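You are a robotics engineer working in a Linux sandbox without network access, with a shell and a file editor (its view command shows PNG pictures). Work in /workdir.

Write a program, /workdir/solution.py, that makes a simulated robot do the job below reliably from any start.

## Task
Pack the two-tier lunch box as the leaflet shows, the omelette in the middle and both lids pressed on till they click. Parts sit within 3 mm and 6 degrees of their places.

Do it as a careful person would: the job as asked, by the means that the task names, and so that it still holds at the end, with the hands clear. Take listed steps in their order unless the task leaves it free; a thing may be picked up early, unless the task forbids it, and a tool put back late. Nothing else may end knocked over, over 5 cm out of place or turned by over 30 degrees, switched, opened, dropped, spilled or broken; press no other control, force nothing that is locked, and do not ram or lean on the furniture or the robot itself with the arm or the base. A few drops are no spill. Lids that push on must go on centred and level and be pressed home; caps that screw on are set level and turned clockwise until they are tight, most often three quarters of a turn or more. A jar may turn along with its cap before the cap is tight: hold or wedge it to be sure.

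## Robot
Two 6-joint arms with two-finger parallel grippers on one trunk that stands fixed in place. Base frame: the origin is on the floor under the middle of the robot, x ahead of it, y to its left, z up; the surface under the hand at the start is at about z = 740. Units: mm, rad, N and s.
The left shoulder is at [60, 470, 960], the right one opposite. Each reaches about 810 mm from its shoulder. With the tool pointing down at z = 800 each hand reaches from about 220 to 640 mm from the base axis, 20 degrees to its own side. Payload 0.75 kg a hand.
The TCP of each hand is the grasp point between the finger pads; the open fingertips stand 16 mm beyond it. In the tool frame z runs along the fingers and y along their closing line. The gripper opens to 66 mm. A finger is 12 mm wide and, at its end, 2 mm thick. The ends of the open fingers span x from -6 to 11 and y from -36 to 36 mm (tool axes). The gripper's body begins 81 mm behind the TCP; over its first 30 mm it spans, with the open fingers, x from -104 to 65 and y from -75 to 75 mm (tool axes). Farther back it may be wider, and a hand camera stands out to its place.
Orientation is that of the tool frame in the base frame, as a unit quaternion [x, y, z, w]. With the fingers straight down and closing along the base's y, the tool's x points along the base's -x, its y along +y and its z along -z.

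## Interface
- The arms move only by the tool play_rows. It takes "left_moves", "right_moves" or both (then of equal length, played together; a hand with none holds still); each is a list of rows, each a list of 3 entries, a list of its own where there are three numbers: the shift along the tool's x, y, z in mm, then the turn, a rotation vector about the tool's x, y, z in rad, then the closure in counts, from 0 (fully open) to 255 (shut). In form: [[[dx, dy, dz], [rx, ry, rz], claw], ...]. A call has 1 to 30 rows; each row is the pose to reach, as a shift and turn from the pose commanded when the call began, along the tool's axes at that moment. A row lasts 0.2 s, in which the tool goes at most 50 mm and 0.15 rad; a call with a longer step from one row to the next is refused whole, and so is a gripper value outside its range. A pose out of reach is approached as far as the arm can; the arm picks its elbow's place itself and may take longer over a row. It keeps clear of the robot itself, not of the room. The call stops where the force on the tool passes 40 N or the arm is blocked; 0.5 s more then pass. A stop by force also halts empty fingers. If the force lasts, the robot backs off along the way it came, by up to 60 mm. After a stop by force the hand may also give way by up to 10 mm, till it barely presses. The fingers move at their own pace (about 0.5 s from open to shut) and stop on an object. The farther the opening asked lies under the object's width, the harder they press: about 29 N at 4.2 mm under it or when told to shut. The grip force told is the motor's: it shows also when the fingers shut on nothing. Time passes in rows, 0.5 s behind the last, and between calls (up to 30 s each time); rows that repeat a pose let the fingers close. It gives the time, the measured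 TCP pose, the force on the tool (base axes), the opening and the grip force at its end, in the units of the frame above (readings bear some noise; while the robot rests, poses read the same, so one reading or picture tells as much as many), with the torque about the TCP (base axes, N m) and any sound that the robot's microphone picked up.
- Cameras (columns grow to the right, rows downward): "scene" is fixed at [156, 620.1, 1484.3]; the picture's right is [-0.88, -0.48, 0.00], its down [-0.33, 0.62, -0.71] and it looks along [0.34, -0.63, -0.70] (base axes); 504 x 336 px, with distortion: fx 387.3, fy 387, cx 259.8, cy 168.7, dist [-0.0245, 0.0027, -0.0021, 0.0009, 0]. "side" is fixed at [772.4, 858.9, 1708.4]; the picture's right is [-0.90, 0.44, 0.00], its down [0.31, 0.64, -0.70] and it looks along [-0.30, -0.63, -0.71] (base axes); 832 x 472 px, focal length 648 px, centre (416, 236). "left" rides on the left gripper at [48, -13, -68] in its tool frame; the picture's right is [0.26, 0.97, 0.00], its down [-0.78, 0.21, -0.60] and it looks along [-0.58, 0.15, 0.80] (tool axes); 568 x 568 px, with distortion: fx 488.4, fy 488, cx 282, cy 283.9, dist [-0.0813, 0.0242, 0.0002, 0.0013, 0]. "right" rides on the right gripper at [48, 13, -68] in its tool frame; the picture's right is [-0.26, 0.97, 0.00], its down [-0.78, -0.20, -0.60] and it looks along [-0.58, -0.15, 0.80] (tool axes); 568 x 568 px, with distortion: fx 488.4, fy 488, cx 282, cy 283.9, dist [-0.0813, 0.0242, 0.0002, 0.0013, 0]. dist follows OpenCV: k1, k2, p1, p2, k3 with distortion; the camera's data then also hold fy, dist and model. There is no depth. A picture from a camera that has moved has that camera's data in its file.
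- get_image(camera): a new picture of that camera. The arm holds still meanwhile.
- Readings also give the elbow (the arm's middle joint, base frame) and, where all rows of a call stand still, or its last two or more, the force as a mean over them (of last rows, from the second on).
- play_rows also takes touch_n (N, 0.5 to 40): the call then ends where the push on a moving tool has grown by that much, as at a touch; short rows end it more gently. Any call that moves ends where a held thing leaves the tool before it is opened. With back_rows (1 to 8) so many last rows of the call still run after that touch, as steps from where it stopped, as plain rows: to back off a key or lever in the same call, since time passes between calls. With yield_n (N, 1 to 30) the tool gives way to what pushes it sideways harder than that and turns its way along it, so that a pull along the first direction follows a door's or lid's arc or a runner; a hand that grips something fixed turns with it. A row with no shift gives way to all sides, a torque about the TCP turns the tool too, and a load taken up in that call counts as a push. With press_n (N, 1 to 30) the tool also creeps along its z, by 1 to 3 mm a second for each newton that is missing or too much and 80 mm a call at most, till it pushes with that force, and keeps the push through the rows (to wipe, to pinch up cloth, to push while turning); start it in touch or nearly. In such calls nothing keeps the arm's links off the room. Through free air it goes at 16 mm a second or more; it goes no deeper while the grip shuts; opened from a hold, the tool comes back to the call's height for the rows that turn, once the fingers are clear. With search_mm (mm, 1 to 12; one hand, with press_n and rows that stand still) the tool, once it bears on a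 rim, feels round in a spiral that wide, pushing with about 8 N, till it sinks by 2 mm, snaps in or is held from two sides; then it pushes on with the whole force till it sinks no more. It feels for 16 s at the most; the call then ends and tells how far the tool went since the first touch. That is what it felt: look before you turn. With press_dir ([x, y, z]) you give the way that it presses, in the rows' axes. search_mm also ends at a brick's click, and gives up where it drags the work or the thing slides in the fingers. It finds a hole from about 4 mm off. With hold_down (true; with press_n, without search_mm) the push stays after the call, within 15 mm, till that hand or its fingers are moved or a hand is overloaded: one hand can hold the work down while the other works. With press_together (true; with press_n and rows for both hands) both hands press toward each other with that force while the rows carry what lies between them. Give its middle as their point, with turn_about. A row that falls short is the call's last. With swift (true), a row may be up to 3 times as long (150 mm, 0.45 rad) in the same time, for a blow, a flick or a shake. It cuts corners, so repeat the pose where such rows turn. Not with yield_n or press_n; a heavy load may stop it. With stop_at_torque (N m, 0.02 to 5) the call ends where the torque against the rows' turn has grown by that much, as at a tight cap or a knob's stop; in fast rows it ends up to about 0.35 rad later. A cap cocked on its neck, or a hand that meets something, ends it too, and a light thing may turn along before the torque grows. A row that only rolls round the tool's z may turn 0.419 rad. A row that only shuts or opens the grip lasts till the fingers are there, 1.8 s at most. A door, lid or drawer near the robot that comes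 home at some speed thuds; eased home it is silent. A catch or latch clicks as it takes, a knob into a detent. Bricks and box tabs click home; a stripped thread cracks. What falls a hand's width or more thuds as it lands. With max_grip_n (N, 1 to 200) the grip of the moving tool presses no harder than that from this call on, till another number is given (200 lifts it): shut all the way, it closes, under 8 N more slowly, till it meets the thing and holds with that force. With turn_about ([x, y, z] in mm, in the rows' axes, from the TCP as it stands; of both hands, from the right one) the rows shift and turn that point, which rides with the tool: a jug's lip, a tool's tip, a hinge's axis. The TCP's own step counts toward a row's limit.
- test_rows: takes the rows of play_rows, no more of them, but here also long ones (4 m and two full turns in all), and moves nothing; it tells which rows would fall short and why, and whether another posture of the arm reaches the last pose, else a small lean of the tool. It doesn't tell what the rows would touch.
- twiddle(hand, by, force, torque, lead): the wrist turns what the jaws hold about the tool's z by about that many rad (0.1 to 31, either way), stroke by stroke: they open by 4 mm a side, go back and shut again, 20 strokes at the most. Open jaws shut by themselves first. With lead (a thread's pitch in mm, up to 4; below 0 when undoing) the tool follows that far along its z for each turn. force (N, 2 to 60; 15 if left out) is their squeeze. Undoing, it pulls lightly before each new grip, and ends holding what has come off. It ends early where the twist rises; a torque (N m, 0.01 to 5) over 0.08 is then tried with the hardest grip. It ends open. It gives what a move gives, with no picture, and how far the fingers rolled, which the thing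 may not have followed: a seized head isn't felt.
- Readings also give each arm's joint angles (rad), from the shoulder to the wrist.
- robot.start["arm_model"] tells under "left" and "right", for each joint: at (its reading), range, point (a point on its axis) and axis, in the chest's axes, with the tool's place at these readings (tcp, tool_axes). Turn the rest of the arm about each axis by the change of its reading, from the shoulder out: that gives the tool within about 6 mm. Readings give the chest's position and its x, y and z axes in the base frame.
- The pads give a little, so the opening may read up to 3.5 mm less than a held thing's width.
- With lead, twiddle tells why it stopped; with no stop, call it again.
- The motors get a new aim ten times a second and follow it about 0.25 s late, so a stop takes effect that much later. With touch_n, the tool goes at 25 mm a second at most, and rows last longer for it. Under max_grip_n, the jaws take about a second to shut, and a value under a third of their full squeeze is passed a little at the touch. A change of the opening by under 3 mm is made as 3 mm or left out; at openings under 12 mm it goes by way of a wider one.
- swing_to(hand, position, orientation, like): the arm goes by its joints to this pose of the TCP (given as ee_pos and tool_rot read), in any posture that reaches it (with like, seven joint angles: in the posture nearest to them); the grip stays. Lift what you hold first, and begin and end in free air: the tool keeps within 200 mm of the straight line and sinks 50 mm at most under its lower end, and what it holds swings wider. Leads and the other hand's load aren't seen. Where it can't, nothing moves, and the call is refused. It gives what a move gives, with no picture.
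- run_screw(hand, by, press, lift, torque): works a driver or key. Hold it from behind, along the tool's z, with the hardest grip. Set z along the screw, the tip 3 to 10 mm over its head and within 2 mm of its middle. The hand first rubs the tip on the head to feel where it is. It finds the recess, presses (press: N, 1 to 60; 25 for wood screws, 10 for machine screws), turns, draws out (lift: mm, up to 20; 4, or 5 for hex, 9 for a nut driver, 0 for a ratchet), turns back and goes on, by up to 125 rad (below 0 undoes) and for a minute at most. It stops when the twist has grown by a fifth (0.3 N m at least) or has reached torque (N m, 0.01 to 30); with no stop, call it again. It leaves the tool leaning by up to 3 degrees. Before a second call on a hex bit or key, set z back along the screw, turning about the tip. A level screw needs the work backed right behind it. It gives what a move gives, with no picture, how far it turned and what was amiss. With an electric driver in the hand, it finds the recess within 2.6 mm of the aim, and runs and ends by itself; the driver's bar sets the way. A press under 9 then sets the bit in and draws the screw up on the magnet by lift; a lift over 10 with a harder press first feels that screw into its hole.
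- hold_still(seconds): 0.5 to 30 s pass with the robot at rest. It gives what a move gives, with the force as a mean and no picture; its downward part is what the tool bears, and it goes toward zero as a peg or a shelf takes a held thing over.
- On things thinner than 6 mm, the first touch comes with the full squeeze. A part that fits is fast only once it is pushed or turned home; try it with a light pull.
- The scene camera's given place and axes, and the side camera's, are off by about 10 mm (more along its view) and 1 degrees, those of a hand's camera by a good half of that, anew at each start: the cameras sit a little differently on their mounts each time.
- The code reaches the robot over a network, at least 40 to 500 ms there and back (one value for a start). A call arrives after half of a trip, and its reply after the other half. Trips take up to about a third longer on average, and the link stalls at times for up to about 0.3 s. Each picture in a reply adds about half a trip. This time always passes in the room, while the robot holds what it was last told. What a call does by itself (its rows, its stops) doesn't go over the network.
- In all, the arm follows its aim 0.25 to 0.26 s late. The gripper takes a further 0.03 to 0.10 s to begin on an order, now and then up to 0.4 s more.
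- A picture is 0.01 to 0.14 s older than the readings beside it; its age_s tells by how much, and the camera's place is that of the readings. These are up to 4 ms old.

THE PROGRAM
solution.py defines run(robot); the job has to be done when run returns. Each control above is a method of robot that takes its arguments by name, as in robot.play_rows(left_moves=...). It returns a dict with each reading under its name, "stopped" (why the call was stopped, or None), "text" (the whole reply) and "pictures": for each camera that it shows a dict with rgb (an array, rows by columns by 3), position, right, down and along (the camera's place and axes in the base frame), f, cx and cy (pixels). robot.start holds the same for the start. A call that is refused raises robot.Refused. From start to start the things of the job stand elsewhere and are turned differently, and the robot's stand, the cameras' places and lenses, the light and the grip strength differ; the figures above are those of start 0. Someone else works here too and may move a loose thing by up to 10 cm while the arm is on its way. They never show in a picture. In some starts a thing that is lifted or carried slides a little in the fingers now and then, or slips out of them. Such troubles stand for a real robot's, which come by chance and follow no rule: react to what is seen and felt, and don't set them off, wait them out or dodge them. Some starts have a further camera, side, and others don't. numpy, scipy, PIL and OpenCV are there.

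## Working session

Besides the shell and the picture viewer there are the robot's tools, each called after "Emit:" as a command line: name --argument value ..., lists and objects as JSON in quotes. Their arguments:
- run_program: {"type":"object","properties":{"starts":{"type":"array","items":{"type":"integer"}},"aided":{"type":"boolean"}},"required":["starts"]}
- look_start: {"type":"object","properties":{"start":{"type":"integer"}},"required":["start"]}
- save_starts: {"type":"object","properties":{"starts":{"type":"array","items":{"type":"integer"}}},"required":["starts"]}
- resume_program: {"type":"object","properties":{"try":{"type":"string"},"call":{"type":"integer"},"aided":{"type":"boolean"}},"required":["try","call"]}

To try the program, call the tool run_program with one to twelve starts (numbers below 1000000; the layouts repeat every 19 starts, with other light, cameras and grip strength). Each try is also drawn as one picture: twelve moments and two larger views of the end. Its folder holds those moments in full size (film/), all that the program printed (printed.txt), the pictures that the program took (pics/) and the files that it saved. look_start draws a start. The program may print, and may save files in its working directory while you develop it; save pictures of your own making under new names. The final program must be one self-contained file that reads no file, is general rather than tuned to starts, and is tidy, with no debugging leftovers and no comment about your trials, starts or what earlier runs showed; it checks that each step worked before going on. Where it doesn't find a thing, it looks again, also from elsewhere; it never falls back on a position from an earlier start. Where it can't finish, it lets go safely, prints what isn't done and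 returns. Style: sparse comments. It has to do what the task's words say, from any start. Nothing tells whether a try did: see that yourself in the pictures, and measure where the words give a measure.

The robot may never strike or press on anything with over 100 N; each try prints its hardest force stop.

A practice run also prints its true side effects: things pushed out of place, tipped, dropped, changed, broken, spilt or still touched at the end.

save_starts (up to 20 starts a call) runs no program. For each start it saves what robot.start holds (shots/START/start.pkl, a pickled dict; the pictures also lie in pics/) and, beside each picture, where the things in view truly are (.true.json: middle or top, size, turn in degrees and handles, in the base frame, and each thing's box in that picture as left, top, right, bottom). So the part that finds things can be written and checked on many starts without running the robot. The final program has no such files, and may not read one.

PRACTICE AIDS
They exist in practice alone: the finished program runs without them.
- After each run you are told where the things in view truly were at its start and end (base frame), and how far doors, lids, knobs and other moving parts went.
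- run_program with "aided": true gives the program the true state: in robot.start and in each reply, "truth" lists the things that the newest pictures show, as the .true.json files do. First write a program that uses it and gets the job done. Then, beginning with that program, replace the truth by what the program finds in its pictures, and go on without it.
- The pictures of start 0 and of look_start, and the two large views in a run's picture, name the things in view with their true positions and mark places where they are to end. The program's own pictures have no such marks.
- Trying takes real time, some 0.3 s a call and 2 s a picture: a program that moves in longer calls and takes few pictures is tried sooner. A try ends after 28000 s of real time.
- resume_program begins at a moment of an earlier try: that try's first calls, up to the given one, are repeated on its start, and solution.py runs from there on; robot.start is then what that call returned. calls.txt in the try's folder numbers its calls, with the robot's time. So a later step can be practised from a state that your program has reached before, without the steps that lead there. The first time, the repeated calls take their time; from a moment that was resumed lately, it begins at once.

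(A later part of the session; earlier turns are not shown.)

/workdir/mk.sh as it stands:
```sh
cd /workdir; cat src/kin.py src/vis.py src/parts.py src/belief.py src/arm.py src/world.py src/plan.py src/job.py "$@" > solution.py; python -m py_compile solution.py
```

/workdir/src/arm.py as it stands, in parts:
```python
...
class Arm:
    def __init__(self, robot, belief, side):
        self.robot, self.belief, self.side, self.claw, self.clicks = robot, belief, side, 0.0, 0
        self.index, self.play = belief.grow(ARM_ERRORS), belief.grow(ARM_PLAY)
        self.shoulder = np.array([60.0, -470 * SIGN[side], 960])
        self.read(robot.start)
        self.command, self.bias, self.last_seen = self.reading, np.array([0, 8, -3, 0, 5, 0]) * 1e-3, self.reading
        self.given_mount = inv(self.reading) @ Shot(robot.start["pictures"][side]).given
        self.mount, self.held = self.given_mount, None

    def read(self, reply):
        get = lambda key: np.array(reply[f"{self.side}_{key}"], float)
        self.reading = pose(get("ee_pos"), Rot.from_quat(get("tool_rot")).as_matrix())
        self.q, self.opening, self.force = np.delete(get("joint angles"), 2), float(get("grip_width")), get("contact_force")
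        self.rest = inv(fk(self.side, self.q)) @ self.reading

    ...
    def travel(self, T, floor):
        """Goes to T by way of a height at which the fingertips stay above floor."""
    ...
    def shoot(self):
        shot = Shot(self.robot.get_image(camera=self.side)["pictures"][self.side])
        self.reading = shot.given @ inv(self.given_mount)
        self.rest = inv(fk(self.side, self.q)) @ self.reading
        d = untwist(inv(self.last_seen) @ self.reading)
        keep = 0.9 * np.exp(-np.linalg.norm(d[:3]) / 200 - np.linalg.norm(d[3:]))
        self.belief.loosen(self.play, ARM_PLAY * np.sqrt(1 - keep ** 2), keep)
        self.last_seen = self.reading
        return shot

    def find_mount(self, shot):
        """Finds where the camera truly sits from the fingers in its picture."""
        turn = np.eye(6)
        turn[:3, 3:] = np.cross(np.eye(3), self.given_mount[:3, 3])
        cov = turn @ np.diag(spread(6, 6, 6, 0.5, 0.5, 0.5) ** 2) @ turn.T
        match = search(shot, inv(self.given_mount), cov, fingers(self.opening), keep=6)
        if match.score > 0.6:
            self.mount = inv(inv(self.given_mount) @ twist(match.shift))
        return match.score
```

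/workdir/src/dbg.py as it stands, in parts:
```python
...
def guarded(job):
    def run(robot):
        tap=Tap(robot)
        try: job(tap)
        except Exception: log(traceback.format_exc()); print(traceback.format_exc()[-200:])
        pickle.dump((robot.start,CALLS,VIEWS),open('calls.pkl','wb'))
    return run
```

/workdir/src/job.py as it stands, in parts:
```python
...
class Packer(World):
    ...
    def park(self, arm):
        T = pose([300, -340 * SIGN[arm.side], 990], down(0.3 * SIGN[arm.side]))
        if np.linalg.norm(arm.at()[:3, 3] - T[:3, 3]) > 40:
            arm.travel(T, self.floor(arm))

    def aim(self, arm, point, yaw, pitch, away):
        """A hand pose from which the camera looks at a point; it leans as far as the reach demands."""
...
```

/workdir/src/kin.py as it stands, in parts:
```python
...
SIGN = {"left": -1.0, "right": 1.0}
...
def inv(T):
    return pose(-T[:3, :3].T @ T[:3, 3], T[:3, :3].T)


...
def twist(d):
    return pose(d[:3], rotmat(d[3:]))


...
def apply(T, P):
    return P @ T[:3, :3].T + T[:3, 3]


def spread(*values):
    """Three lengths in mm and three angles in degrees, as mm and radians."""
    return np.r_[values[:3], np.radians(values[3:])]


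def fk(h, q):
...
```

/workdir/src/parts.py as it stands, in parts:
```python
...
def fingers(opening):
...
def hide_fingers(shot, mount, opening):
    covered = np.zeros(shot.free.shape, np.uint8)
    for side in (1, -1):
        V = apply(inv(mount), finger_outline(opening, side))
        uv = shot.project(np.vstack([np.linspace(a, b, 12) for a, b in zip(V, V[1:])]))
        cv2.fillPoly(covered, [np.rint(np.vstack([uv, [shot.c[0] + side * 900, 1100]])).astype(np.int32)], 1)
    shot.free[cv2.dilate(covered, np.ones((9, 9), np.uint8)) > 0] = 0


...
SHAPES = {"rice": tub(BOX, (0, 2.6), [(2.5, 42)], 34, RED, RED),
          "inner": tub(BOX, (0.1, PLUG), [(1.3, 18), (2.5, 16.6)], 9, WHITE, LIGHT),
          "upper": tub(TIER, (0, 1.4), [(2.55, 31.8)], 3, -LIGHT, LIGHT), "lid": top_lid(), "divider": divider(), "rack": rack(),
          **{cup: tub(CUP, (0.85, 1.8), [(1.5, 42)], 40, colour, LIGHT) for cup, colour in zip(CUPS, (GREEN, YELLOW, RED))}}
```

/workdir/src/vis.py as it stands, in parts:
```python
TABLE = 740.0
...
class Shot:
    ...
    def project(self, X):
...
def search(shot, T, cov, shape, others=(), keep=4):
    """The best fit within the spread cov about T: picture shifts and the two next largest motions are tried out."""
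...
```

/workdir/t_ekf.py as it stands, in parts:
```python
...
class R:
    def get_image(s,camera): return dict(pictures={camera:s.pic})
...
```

View /workdir/v/a.png

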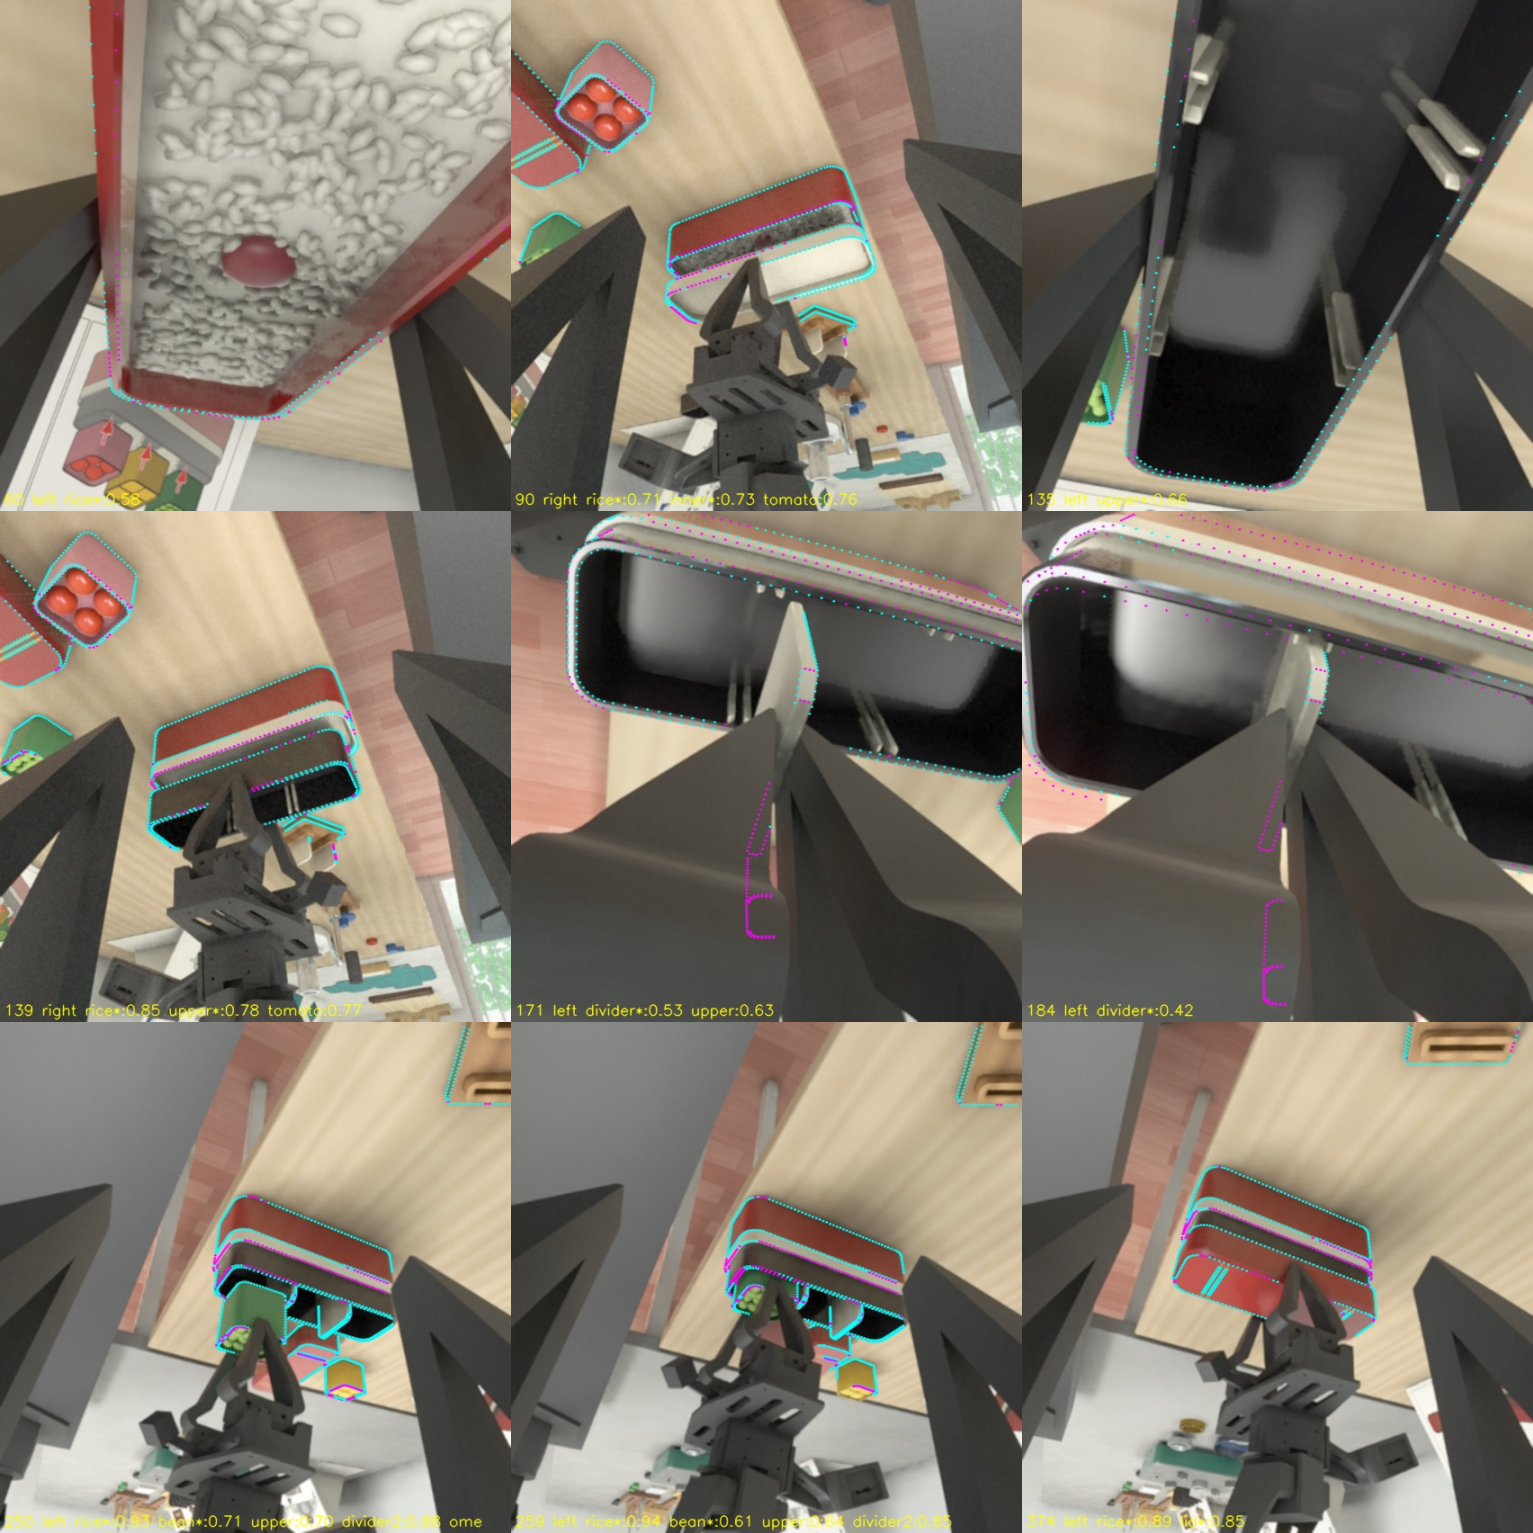

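```bash
cd /workdir && python - <<'EOF'
p='src/arm.py'; s=open(p).read()
s=s.replace('''        self.reading = shot.given @ inv(self.given_mount)
        self.rest = inv(fk(self.side, self.q)) @ self.reading
''','')
s=s.replace('''        self.given_mount = inv(self.reading) @ Shot(robot.start["pictures"][side]).given
        self.mount, self.held = self.given_mount, None
''','''        self.mount = inv(self.reading) @ Shot(robot.start["pictures"][side]).given
        self.mount_score, self.held = 0.6, None
''')
i=s.index('    def find_mount')
s=s[:i]+'''    def find_mount(self, shot):
        """Finds where the camera truly sits from the fingers in its picture."""
        given = inv(self.reading) @ shot.given
        turn = np.eye(6)
        turn[:3, 3:] = np.cross(np.eye(3), given[:3, 3])
        cov = turn @ np.diag(spread(6, 6, 6, 0.5, 0.5, 0.5) ** 2) @ turn.T
        match = search(shot, inv(given), cov, fingers(self.opening), keep=6)
        if match.score > self.mount_score:
            self.mount, self.mount_score = inv(inv(given) @ twist(match.shift)), match.score
        return match.score
'''
open(p,'w').write(s)
p='src/parts.py'; s=open(p).read()
s=s.replace('''    shot.free[cv2.dilate(covered, np.ones((9, 9), np.uint8)) > 0] = 0
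''','''    if opening < 35:
        covered[int(shot.project(apply(inv(mount), np.array([-2.0, 0, 16])))[1]) + int(2.5 * opening):] = 1
    shot.free[cv2.dilate(covered, np.ones((9, 9), np.uint8)) > 0] = 0
''')
s=s.replace('[(1.3, 18), (2.5, 16.6)], 9,','[(1.3, 18), (2.5, 16.6)], 10,').replace('[(2.55, 31.8)], 3,','[(2.55, 31.8)], 4,')
open(p,'w').write(s)
EOF
cat > src/exp6.py <<'EOF'
SURVEY = [(380, 280, 0.35), (570, 320, -0.1), (560, 90, 0.6), (360, 60, 0.9)]
def job(robot):
    w=Packer(robot); out=[]
    for a in w.arms.values(): w.park(a)
    for a in w.arms.values():
        s=SIGN[a.side]
        for x,y,yaw in SURVEY:
            a.travel(w.aim(a,np.array([x,-s*y,TABLE]),yaw*s,-.25,400),900)
            robot.get_image(camera=a.side)
        w.park(a)
    robot.get_image(camera='scene')
run=guarded(job)
EOF
sh mk.sh src/dbg.py src/exp6.py
```

```text
(no output)
```

Emit:
run_program --starts '[19,20,21,22,23,24,25,26,27,28]' --aided true

```text
start 19: the program ran to its end; ended at 29 s after 21 calls; force stops 0; side effects: none; picture: runs/009_start19/film.png
truly, at the start (base frame, mm): rice tier middle [552.0, -45.0, 761.0], turned -129.0 degrees; upper tier middle [523.0, 299.0, 756.0], turned 74.0 degrees; divider middle [377.0, 281.0, 770.0], turned 177.0 degrees; divider middle [375.0, 239.0, 770.0], turned 177.0 degrees; bean cup middle [400.0, -12.0, 761.0], turned -163.0 degrees; omelette cup middle [365.0, -127.0, 761.0], turned 177.0 degrees; tomato cup middle [568.0, -193.0, 761.0], turned -32.0 degrees; inner lid middle [495.0, 104.0, 749.0], turned 176.0 degrees; lunch box lid middle [434.0, -307.0, 754.0], turned 134.0 degrees; divider rack middle [376.0, 260.0, 751.0], turned -93.0 degrees; filter spout middle [375.0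, 428.0, 811.0], turned -90.0 degrees
truly, at the end (base frame, mm): rice tier middle [552.0, -45.0, 761.0], turned -129.0 degrees; upper tier middle [523.0, 299.0, 756.0], turned 74.0 degrees; divider middle [377.0, 281.0, 770.0], turned 177.0 degrees; divider middle [375.0, 239.0, 770.0], turned 177.0 degrees; bean cup middle [400.0, -12.0, 761.0], turned -163.0 degrees; omelette cup middle [365.0, -127.0, 761.0], turned 177.0 degrees; tomato cup middle [568.0, -193.0, 761.0], turned -32.0 degrees; inner lid middle [495.0, 104.0, 749.0], turned 176.0 degrees; lunch box lid middle [434.0, -307.0, 754.0], turned 134.0 degrees; filter spout middle [375.0, 428.0, 811.0], turned -90.0 degrees; divider rack middle [376.0, 260.0, 751.0], turned -93.0 degrees; spout stand middle [375.0, 475.0, 753.0], turned -90.0 degrees; cartridge stopper middle [375.0, 515.0, 771.0], turned 90.0 degrees; filter housing middle [550.0, 475.0, 805.0], turned 90.0 degrees; brass flame ring middle [415.0, -630.0, 747.0], turned 90.0 degrees

start 20: the program ran to its end; ended at 30 s after 21 calls; force stops 0; side effects: none; picture: runs/009_start20/film.png
truly, at the start (base frame, mm): rice tier middle [517.0, -118.0, 761.0], turned 83.0 degrees; upper tier middle [434.0, 225.0, 756.0], turned -165.0 degrees; divider middle [307.0, 33.0, 770.0], turned 173.0 degrees; divider middle [302.0, -8.0, 770.0], turned 173.0 degrees; bean cup middle [395.0, -164.0, 761.0], turned 64.0 degrees; omelette cup middle [239.0, -274.0, 761.0], turned 48.0 degrees; tomato cup middle [409.0, -35.0, 761.0], turned -139.0 degrees; inner lid middle [440.0, 107.0, 749.0], turned -174.0 degrees; lunch box lid middle [384.0, -318.0, 754.0], turned -136.0 degrees; divider rack middle [305.0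, 12.0, 751.0], turned -97.0 degrees; filter spout middle [325.0, 328.0, 811.0], turned -90.0 degrees; filter housing middle [500.0, 375.0, 805.0], turned 90.0 degrees; spout stand middle [325.0, 375.0, 753.0], turned -90.0 degrees; leaflet middle [716.0, -138.0, 873.0], turned -95.0 degrees
truly, at the end (base frame, mm): rice tier middle [517.0, -118.0, 761.0], turned 83.0 degrees; upper tier middle [434.0, 225.0, 756.0], turned -165.0 degrees; divider middle [307.0, 33.0, 770.0], turned 173.0 degrees; divider middle [302.0, -8.0, 770.0], turned 173.0 degrees; bean cup middle [395.0, -164.0, 761.0], turned 64.0 degrees; omelette cup middle [239.0, -274.0, 761.0], turned 48.0 degrees; tomato cup middle [409.0, -35.0, 761.0], turned -139.0 degrees; inner lid middle [440.0, 107.0, 749.0], turned -174.0 degrees; lunch box lid middle [384.0, -318.0, 754.0], turned -136.0 degrees; filter spout middle [325.0, 328.0, 811.0], turned -90.0 degrees; spout stand middle [325.0, 375.0, 753.0], turned -90.0 degrees; filter housing middle [500.0, 375.0, 805.0], turned 90.0 degrees; divider rack middle [305.0, 12.0, 751.0], turned -97.0 degrees

start 21: the program ran to its end; ended at 31 s after 21 calls; force stops 0; side effects: none; picture: runs/009_start21/film.png
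truly, at the start (base frame, mm): rice tier middle [552.0, -133.0, 761.0], turned -48.0 degrees; upper tier middle [562.0, 240.0, 756.0], turned 101.0 degrees; divider middle [410.0, 165.0, 770.0], turned -151.0 degrees; divider middle [430.0, 128.0, 770.0], turned -151.0 degrees; bean cup middle [689.0, -284.0, 761.0], turned 158.0 degrees; omelette cup middle [526.0, 19.0, 761.0], turned -8.0 degrees; tomato cup middle [403.0, -109.0, 761.0], turned 24.0 degrees; inner lid middle [621.0, 101.0, 749.0], turned 178.0 degrees; lunch box lid middle [471.0, -272.0, 754.0], turned 3.0 degrees; divider rack middle [420.0, 147.0, 751.0], turned -61.0 degrees
truly, at the end (base frame, mm): rice tier middle [552.0, -133.0, 761.0], turned -48.0 degrees; upper tier middle [562.0, 240.0, 756.0], turned 101.0 degrees; divider middle [410.0, 165.0, 770.0], turned -151.0 degrees; divider middle [430.0, 128.0, 770.0], turned -151.0 degrees; bean cup middle [689.0, -284.0, 761.0], turned 158.0 degrees; omelette cup middle [526.0, 19.0, 761.0], turned -8.0 degrees; tomato cup middle [403.0, -109.0, 761.0], turned 24.0 degrees; inner lid middle [621.0, 101.0, 749.0], turned 178.0 degrees; lunch box lid middle [471.0, -272.0, 754.0], turned 3.0 degrees; filter spout middle [475.0, 378.0, 811.0], turned -90.0 degrees; cartridge stopper middle [475.0, 465.0, 771.0], turned 90.0 degrees; spout stand middle [475.0, 425.0, 753.0], turned -90.0 degrees; divider rack middle [420.0, 147.0, 751.0], turned -61.0 degrees; filter housing middle [650.0, 425.0, 805.0], turned 90.0 degrees

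start 22: the program ran to its end; ended at 30 s after 21 calls; force stops 0; side effects: none; picture: runs/009_start22/film.png
truly, at the start (base frame, mm): rice tier middle [519.0, -28.0, 761.0], turned -16.0 degrees; upper tier middle [601.0, 251.0, 756.0], turned 112.0 degrees; divider middle [438.0, 217.0, 770.0], turned -173.0 degrees; divider middle [443.0, 175.0, 770.0], turned -173.0 degrees; bean cup middle [465.0, -288.0, 761.0], turned -49.0 degrees; omelette cup middle [362.0, 19.0, 761.0], turned 135.0 degrees; tomato cup middle [381.0, -109.0, 761.0], turned 158.0 degrees; inner lid middle [531.0, 103.0, 749.0], turned 179.0 degrees; lunch box lid middle [606.0, -249.0, 754.0], turned -64.0 degrees; divider rack middle [441.0, 196.0, 751.0], turned -83.0 degrees; filter spout middle [425.0, 378.0, 811.0], turned -90.0 degrees; spout stand middle [425.0, 425.0, 753.0], turned -90.0 degrees; cartridge stopper middle [425.0, 465.0, 771.0], turned 90.0 degrees
truly, at the end (base frame, mm): rice tier middle [519.0, -28.0, 761.0], turned -16.0 degrees; upper tier middle [601.0, 251.0, 756.0], turned 112.0 degrees; divider middle [438.0, 217.0, 770.0], turned -173.0 degrees; divider middle [443.0, 175.0, 770.0], turned -173.0 degrees; bean cup middle [465.0, -288.0, 761.0], turned -49.0 degrees; omelette cup middle [362.0, 19.0, 761.0], turned 135.0 degrees; tomato cup middle [381.0, -109.0, 761.0], turned 158.0 degrees; inner lid middle [531.0, 103.0, 749.0], turned 179.0 degrees; lunch box lid middle [606.0, -249.0, 754.0], turned -64.0 degrees; filter spout middle [425.0, 378.0, 811.0], turned -90.0 degrees; cartridge stopper middle [425.0, 465.0, 771.0], turned 90.0 degrees; spout stand middle [425.0, 425.0, 753.0], turned -90.0 degrees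; divider rack middle [441.0, 196.0, 751.0], turned -83.0 degrees; filter housing middle [600.0, 425.0, 805.0], turned 90.0 degrees; water filter base middle [554.0, 610.0, 769.0], turned -90.0 degrees

start 23: the program ran to its end; ended at 29 s after 21 calls; force stops 0; side effects: none; picture: runs/009_start23/film.png
truly, at the start (base frame, mm): rice tier middle [513.0, -52.0, 761.0], turned 79.0 degrees; upper tier middle [625.0, 291.0, 756.0], turned -2.0 degrees; divider middle [436.0, 205.0, 770.0], turned 157.0 degrees; divider middle [419.0, 167.0, 770.0], turned 157.0 degrees; bean cup middle [361.0, 76.0, 761.0], turned 138.0 degrees; omelette cup middle [386.0, -174.0, 761.0], turned 155.0 degrees; tomato cup middle [346.0, -277.0, 761.0], turned -78.0 degrees; inner lid middle [606.0, 142.0, 749.0], turned 171.0 degrees; lunch box lid middle [637.0, -101.0, 754.0], turned -86.0 degrees; divider rack middle [428.0, 186.0, 751.0], turned -113.0 degrees; filter spout middle [425.0, 378.0, 811.0], turned -90.0 degrees
truly, at the end (base frame, mm): rice tier middle [513.0, -52.0, 761.0], turned 79.0 degrees; upper tier middle [625.0, 291.0, 756.0], turned -2.0 degrees; divider middle [436.0, 205.0, 770.0], turned 157.0 degrees; divider middle [419.0, 167.0, 770.0], turned 157.0 degrees; bean cup middle [361.0, 76.0, 761.0], turned 138.0 degrees; omelette cup middle [386.0, -174.0, 761.0], turned 155.0 degrees; tomato cup middle [346.0, -277.0, 761.0], turned -78.0 degrees; inner lid middle [606.0, 142.0, 749.0], turned 171.0 degrees; lunch box lid middle [637.0, -101.0, 754.0], turned -86.0 degrees; filter spout middle [425.0, 378.0, 811.0], turned -90.0 degrees; cartridge stopper middle [425.0, 465.0, 771.0], turned 90.0 degrees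; spout stand middle [425.0, 425.0, 753.0], turned -90.0 degrees; divider rack middle [428.0, 186.0, 751.0], turned -113.0 degrees; filter housing middle [600.0, 425.0, 805.0], turned 90.0 degrees; water filter base middle [554.0, 610.0, 769.0], turned -90.0 degrees; brass flame ring middle [465.0, -680.0, 747.0], turned 90.0 degrees

start 24: the program ran to its end; ended at 31 s after 21 calls; force stops 0; side effects: none; picture: runs/009_start24/film.png
truly, at the start (base frame, mm): rice tier middle [504.0, 16.0, 761.0], turned 93.0 degrees; upper tier middle [600.0, 374.0, 756.0], turned -97.0 degrees; divider middle [508.0, 261.0, 770.0], turned 151.0 degrees; divider middle [487.0, 224.0, 770.0], turned 151.0 degrees; bean cup middle [415.0, 26.0, 761.0], turned 171.0 degrees; omelette cup middle [381.0, 110.0, 761.0], turned 35.0 degrees; tomato cup middle [333.0, -27.0, 761.0], turned -3.0 degrees; inner lid middle [613.0, 174.0, 749.0], turned 96.0 degrees; lunch box lid middle [631.0, -100.0, 754.0], turned -72.0 degrees; divider rack middle [497.0, 243.0, 751.0], turned -119.0 degrees
truly, at the end (base frame, mm): rice tier middle [504.0, 16.0, 761.0], turned 93.0 degrees; upper tier middle [600.0, 374.0, 756.0], turned -97.0 degrees; divider middle [508.0, 261.0, 770.0], turned 151.0 degrees; divider middle [487.0, 224.0, 770.0], turned 151.0 degrees; bean cup middle [415.0, 26.0, 761.0], turned 171.0 degrees; omelette cup middle [381.0, 110.0, 761.0], turned 35.0 degrees; tomato cup middle [333.0, -27.0, 761.0], turned -3.0 degrees; inner lid middle [613.0, 174.0, 749.0], turned 96.0 degrees; lunch box lid middle [631.0, -100.0, 754.0], turned -72.0 degrees; filter spout middle [425.0, 528.0, 811.0], turned -90.0 degrees; divider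 rack middle [497.0, 243.0, 751.0], turned -119.0 degrees; brass flame ring middle [465.0, -530.0, 747.0], turned 90.0 degrees; spout stand middle [425.0, 575.0, 753.0], turned -90.0 degrees; cartridge stopper middle [425.0, 615.0, 771.0], turned 90.0 degrees; burner head middle [465.0, -625.0, 755.0], turned 90.0 degrees; filter housing middle [600.0, 575.0, 805.0], turned 90.0 degrees

start 25: the program ran to its end; ended at 32 s after 21 calls; force stops 0; side effects: none; picture: runs/009_start25/film.png
truly, at the start (base frame, mm): rice tier middle [583.0, -23.0, 761.0], turned -14.0 degrees; upper tier middle [533.0, 316.0, 756.0], turned 172.0 degrees; divider middle [317.0, 169.0, 770.0], turned -177.0 degrees; divider middle [319.0, 127.0, 770.0], turned -177.0 degrees; bean cup middle [300.0, -103.0, 761.0], turned -160.0 degrees; omelette cup middle [399.0, -30.0, 761.0], turned 22.0 degrees; tomato cup middle [607.0, -138.0, 761.0], turned -109.0 degrees; inner lid middle [530.0, 185.0, 749.0], turned -158.0 degrees; lunch box lid middle [520.0, -262.0, 754.0], turned 83.0 degrees; divider rack middle [318.0, 148.0, 751.0], turned -87.0 degrees; filter spout middle [375.0, 428.0, 811.0], turned -90.0 degrees
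truly, at the end (base frame, mm): rice tier middle [583.0, -23.0, 761.0], turned -14.0 degrees; upper tier middle [533.0, 316.0, 756.0], turned 172.0 degrees; divider middle [317.0, 169.0, 770.0], turned -177.0 degrees; divider middle [319.0, 127.0, 770.0], turned -177.0 degrees; bean cup middle [300.0, -103.0, 761.0], turned -160.0 degrees; omelette cup middle [399.0, -30.0, 761.0], turned 22.0 degrees; tomato cup middle [607.0, -138.0, 761.0], turned -109.0 degrees; inner lid middle [530.0, 185.0, 749.0], turned -158.0 degrees; lunch box lid middle [520.0, -262.0, 754.0], turned 83.0 degrees; filter spout middle [375.0, 428.0, 811.0], turned -90.0 degrees; spout stand middle [375.0, 475.0, 753.0], turned -90.0 degrees; cartridge stopper middle [375.0, 515.0, 771.0], turned 90.0 degrees; divider rack middle [318.0, 148.0, 751.0], turned -87.0 degrees; filter housing middle [550.0, 475.0, 805.0], turned 90.0 degrees; brass flame ring middle [415.0, -630.0, 747.0], turned 90.0 degrees; water filter base middle [504.0, 660.0, 769.0], turned -90.0 degrees

start 26: the program ran to its end; ended at 31 s after 21 calls; force stops 0; side effects: none; picture: runs/009_start26/film.png
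truly, at the start (base frame, mm): rice tier middle [500.0, 80.0, 761.0], turned 170.0 degrees; upper tier middle [571.0, 412.0, 756.0], turned -165.0 degrees; divider middle [306.0, 279.0, 770.0], turned 169.0 degrees; divider middle [298.0, 238.0, 770.0], turned 169.0 degrees; bean cup middle [403.0, -70.0, 761.0], turned 37.0 degrees; omelette cup middle [303.0, 95.0, 761.0], turned -167.0 degrees; tomato cup middle [511.0, -21.0, 761.0], turned -115.0 degrees; inner lid middle [488.0, 193.0, 749.0], turned -178.0 degrees; lunch box lid middle [475.0, -228.0, 754.0], turned -60.0 degrees; divider rack middle [302.0, 258.0, 751.0], turned -101.0 degrees; filter spout middle [375.0, 478.0, 811.0], turned -90.0 degrees
truly, at the end (base frame, mm): rice tier middle [500.0, 80.0, 761.0], turned 170.0 degrees; upper tier middle [571.0, 412.0, 756.0], turned -165.0 degrees; divider middle [306.0, 279.0, 770.0], turned 169.0 degrees; divider middle [298.0, 238.0, 770.0], turned 169.0 degrees; bean cup middle [403.0, -70.0, 761.0], turned 37.0 degrees; omelette cup middle [303.0, 95.0, 761.0], turned -167.0 degrees; tomato cup middle [511.0, -21.0, 761.0], turned -115.0 degrees; inner lid middle [488.0, 193.0, 749.0], turned -178.0 degrees; lunch box lid middle [475.0, -228.0, 754.0], turned -60.0 degrees; filter spout middle [375.0, 478.0, 811.0], turned -90.0 degrees; divider rack middle [302.0, 258.0, 751.0], turned -101.0 degrees; spout stand middle [375.0, 525.0, 753.0], turned -90.0 degrees; cartridge stopper middle [375.0, 565.0, 771.0], turned 90.0 degrees; filter housing middle [550.0, 525.0, 805.0], turned 90.0 degrees; brass flame ring middle [415.0, -580.0, 747.0], turned 90.0 degrees; burner head middle [415.0, -675.0, 755.0], turned 90.0 degrees

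start 27: the program ran to its end; ended at 29 s after 21 calls; force stops 0; side effects: none; picture: runs/009_start27/film.png
truly, at the start (base frame, mm): rice tier middle [505.0, -30.0, 761.0], turned 175.0 degrees; upper tier middle [423.0, 361.0, 756.0], turned -66.0 degrees; divider middle [385.0, 206.0, 770.0], turned 179.0 degrees; divider middle [384.0, 164.0, 770.0], turned 179.0 degrees; bean cup middle [305.0, -58.0, 761.0], turned 6.0 degrees; omelette cup middle [611.0, 69.0, 761.0], turned 142.0 degrees; tomato cup middle [366.0, 80.0, 761.0], turned 158.0 degrees; inner lid middle [499.0, 142.0, 749.0], turned 110.0 degrees; lunch box lid middle [499.0, -178.0, 754.0], turned -62.0 degrees; divider rack middle [385.0, 185.0, 751.0], turned -91.0 degrees
truly, at the end (base frame, mm): rice tier middle [505.0, -30.0, 761.0], turned 175.0 degrees; upper tier middle [423.0, 361.0, 756.0], turned -66.0 degrees; divider middle [385.0, 206.0, 770.0], turned 179.0 degrees; divider middle [384.0, 164.0, 770.0], turned 179.0 degrees; bean cup middle [305.0, -58.0, 761.0], turned 6.0 degrees; omelette cup middle [611.0, 69.0, 761.0], turned 142.0 degrees; tomato cup middle [366.0, 80.0, 761.0], turned 158.0 degrees; inner lid middle [499.0, 142.0, 749.0], turned 110.0 degrees; lunch box lid middle [499.0, -178.0, 754.0], turned -62.0 degrees; filter spout middle [375.0, 528.0, 811.0], turned -90.0 degrees; divider rack middle [385.0, 185.0, 751.0], turned -91.0 degrees; brass flame ring middle [415.0, -530.0, 747.0], turned 90.0 degrees; spout stand middle [375.0, 575.0, 753.0], turned -90.0 degrees; cartridge stopper middle [375.0, 615.0, 771.0], turned 90.0 degrees; burner head middle [415.0, -625.0, 755.0], turned 90.0 degrees; filter housing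 middle [550.0, 575.0, 805.0], turned 90.0 degrees

start 28: the program ran to its end; ended at 29 s after 21 calls; force stops 0; side effects: none; picture: runs/009_start28/film.png
truly, at the start (base frame, mm): rice tier middle [556.0, 82.0, 761.0], turned 13.0 degrees; upper tier middle [557.0, 358.0, 756.0], turned -165.0 degrees; divider middle [334.0, 248.0, 770.0], turned -152.0 degrees; divider middle [354.0, 211.0, 770.0], turned -152.0 degrees; bean cup middle [494.0, -69.0, 761.0], turned -81.0 degrees; omelette cup middle [508.0, -212.0, 761.0], turned 81.0 degrees; tomato cup middle [353.0, -170.0, 761.0], turned 14.0 degrees; inner lid middle [346.0, 104.0, 749.0], turned 0.0 degrees; lunch box lid middle [425.0, -219.0, 754.0], turned -90.0 degrees; divider rack middle [344.0, 230.0, 751.0], turned -62.0 degrees; filter spout middle [375.0, 428.0, 811.0], turned -90.0 degrees
truly, at the end (base frame, mm): rice tier middle [556.0, 82.0, 761.0], turned 13.0 degrees; upper tier middle [557.0, 358.0, 756.0], turned -165.0 degrees; divider middle [334.0, 248.0, 770.0], turned -152.0 degrees; divider middle [354.0, 211.0, 770.0], turned -152.0 degrees; bean cup middle [494.0, -69.0, 761.0], turned -81.0 degrees; omelette cup middle [508.0, -212.0, 761.0], turned 81.0 degrees; tomato cup middle [353.0, -170.0, 761.0], turned 14.0 degrees; inner lid middle [346.0, 104.0, 749.0], turned 0.0 degrees; lunch box lid middle [425.0, -219.0, 754.0], turned -90.0 degrees; filter spout middle [375.0, 428.0, 811.0], turned -90.0 degrees; divider rack middle [344.0, 230.0, 751.0], turned -62.0 degrees; spout stand middle [375.0, 475.0, 753.0], turned -90.0 degrees; cartridge stopper middle [375.0, 515.0, 771.0], turned 90.0 degrees; filter housing middle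 [550.0, 475.0, 805.0], turned 90.0 degrees; brass flame ring middle [415.0, -630.0, 747.0], turned 90.0 degrees; water filter base middle [504.0, 660.0, 769.0], turned -90.0 degrees
```

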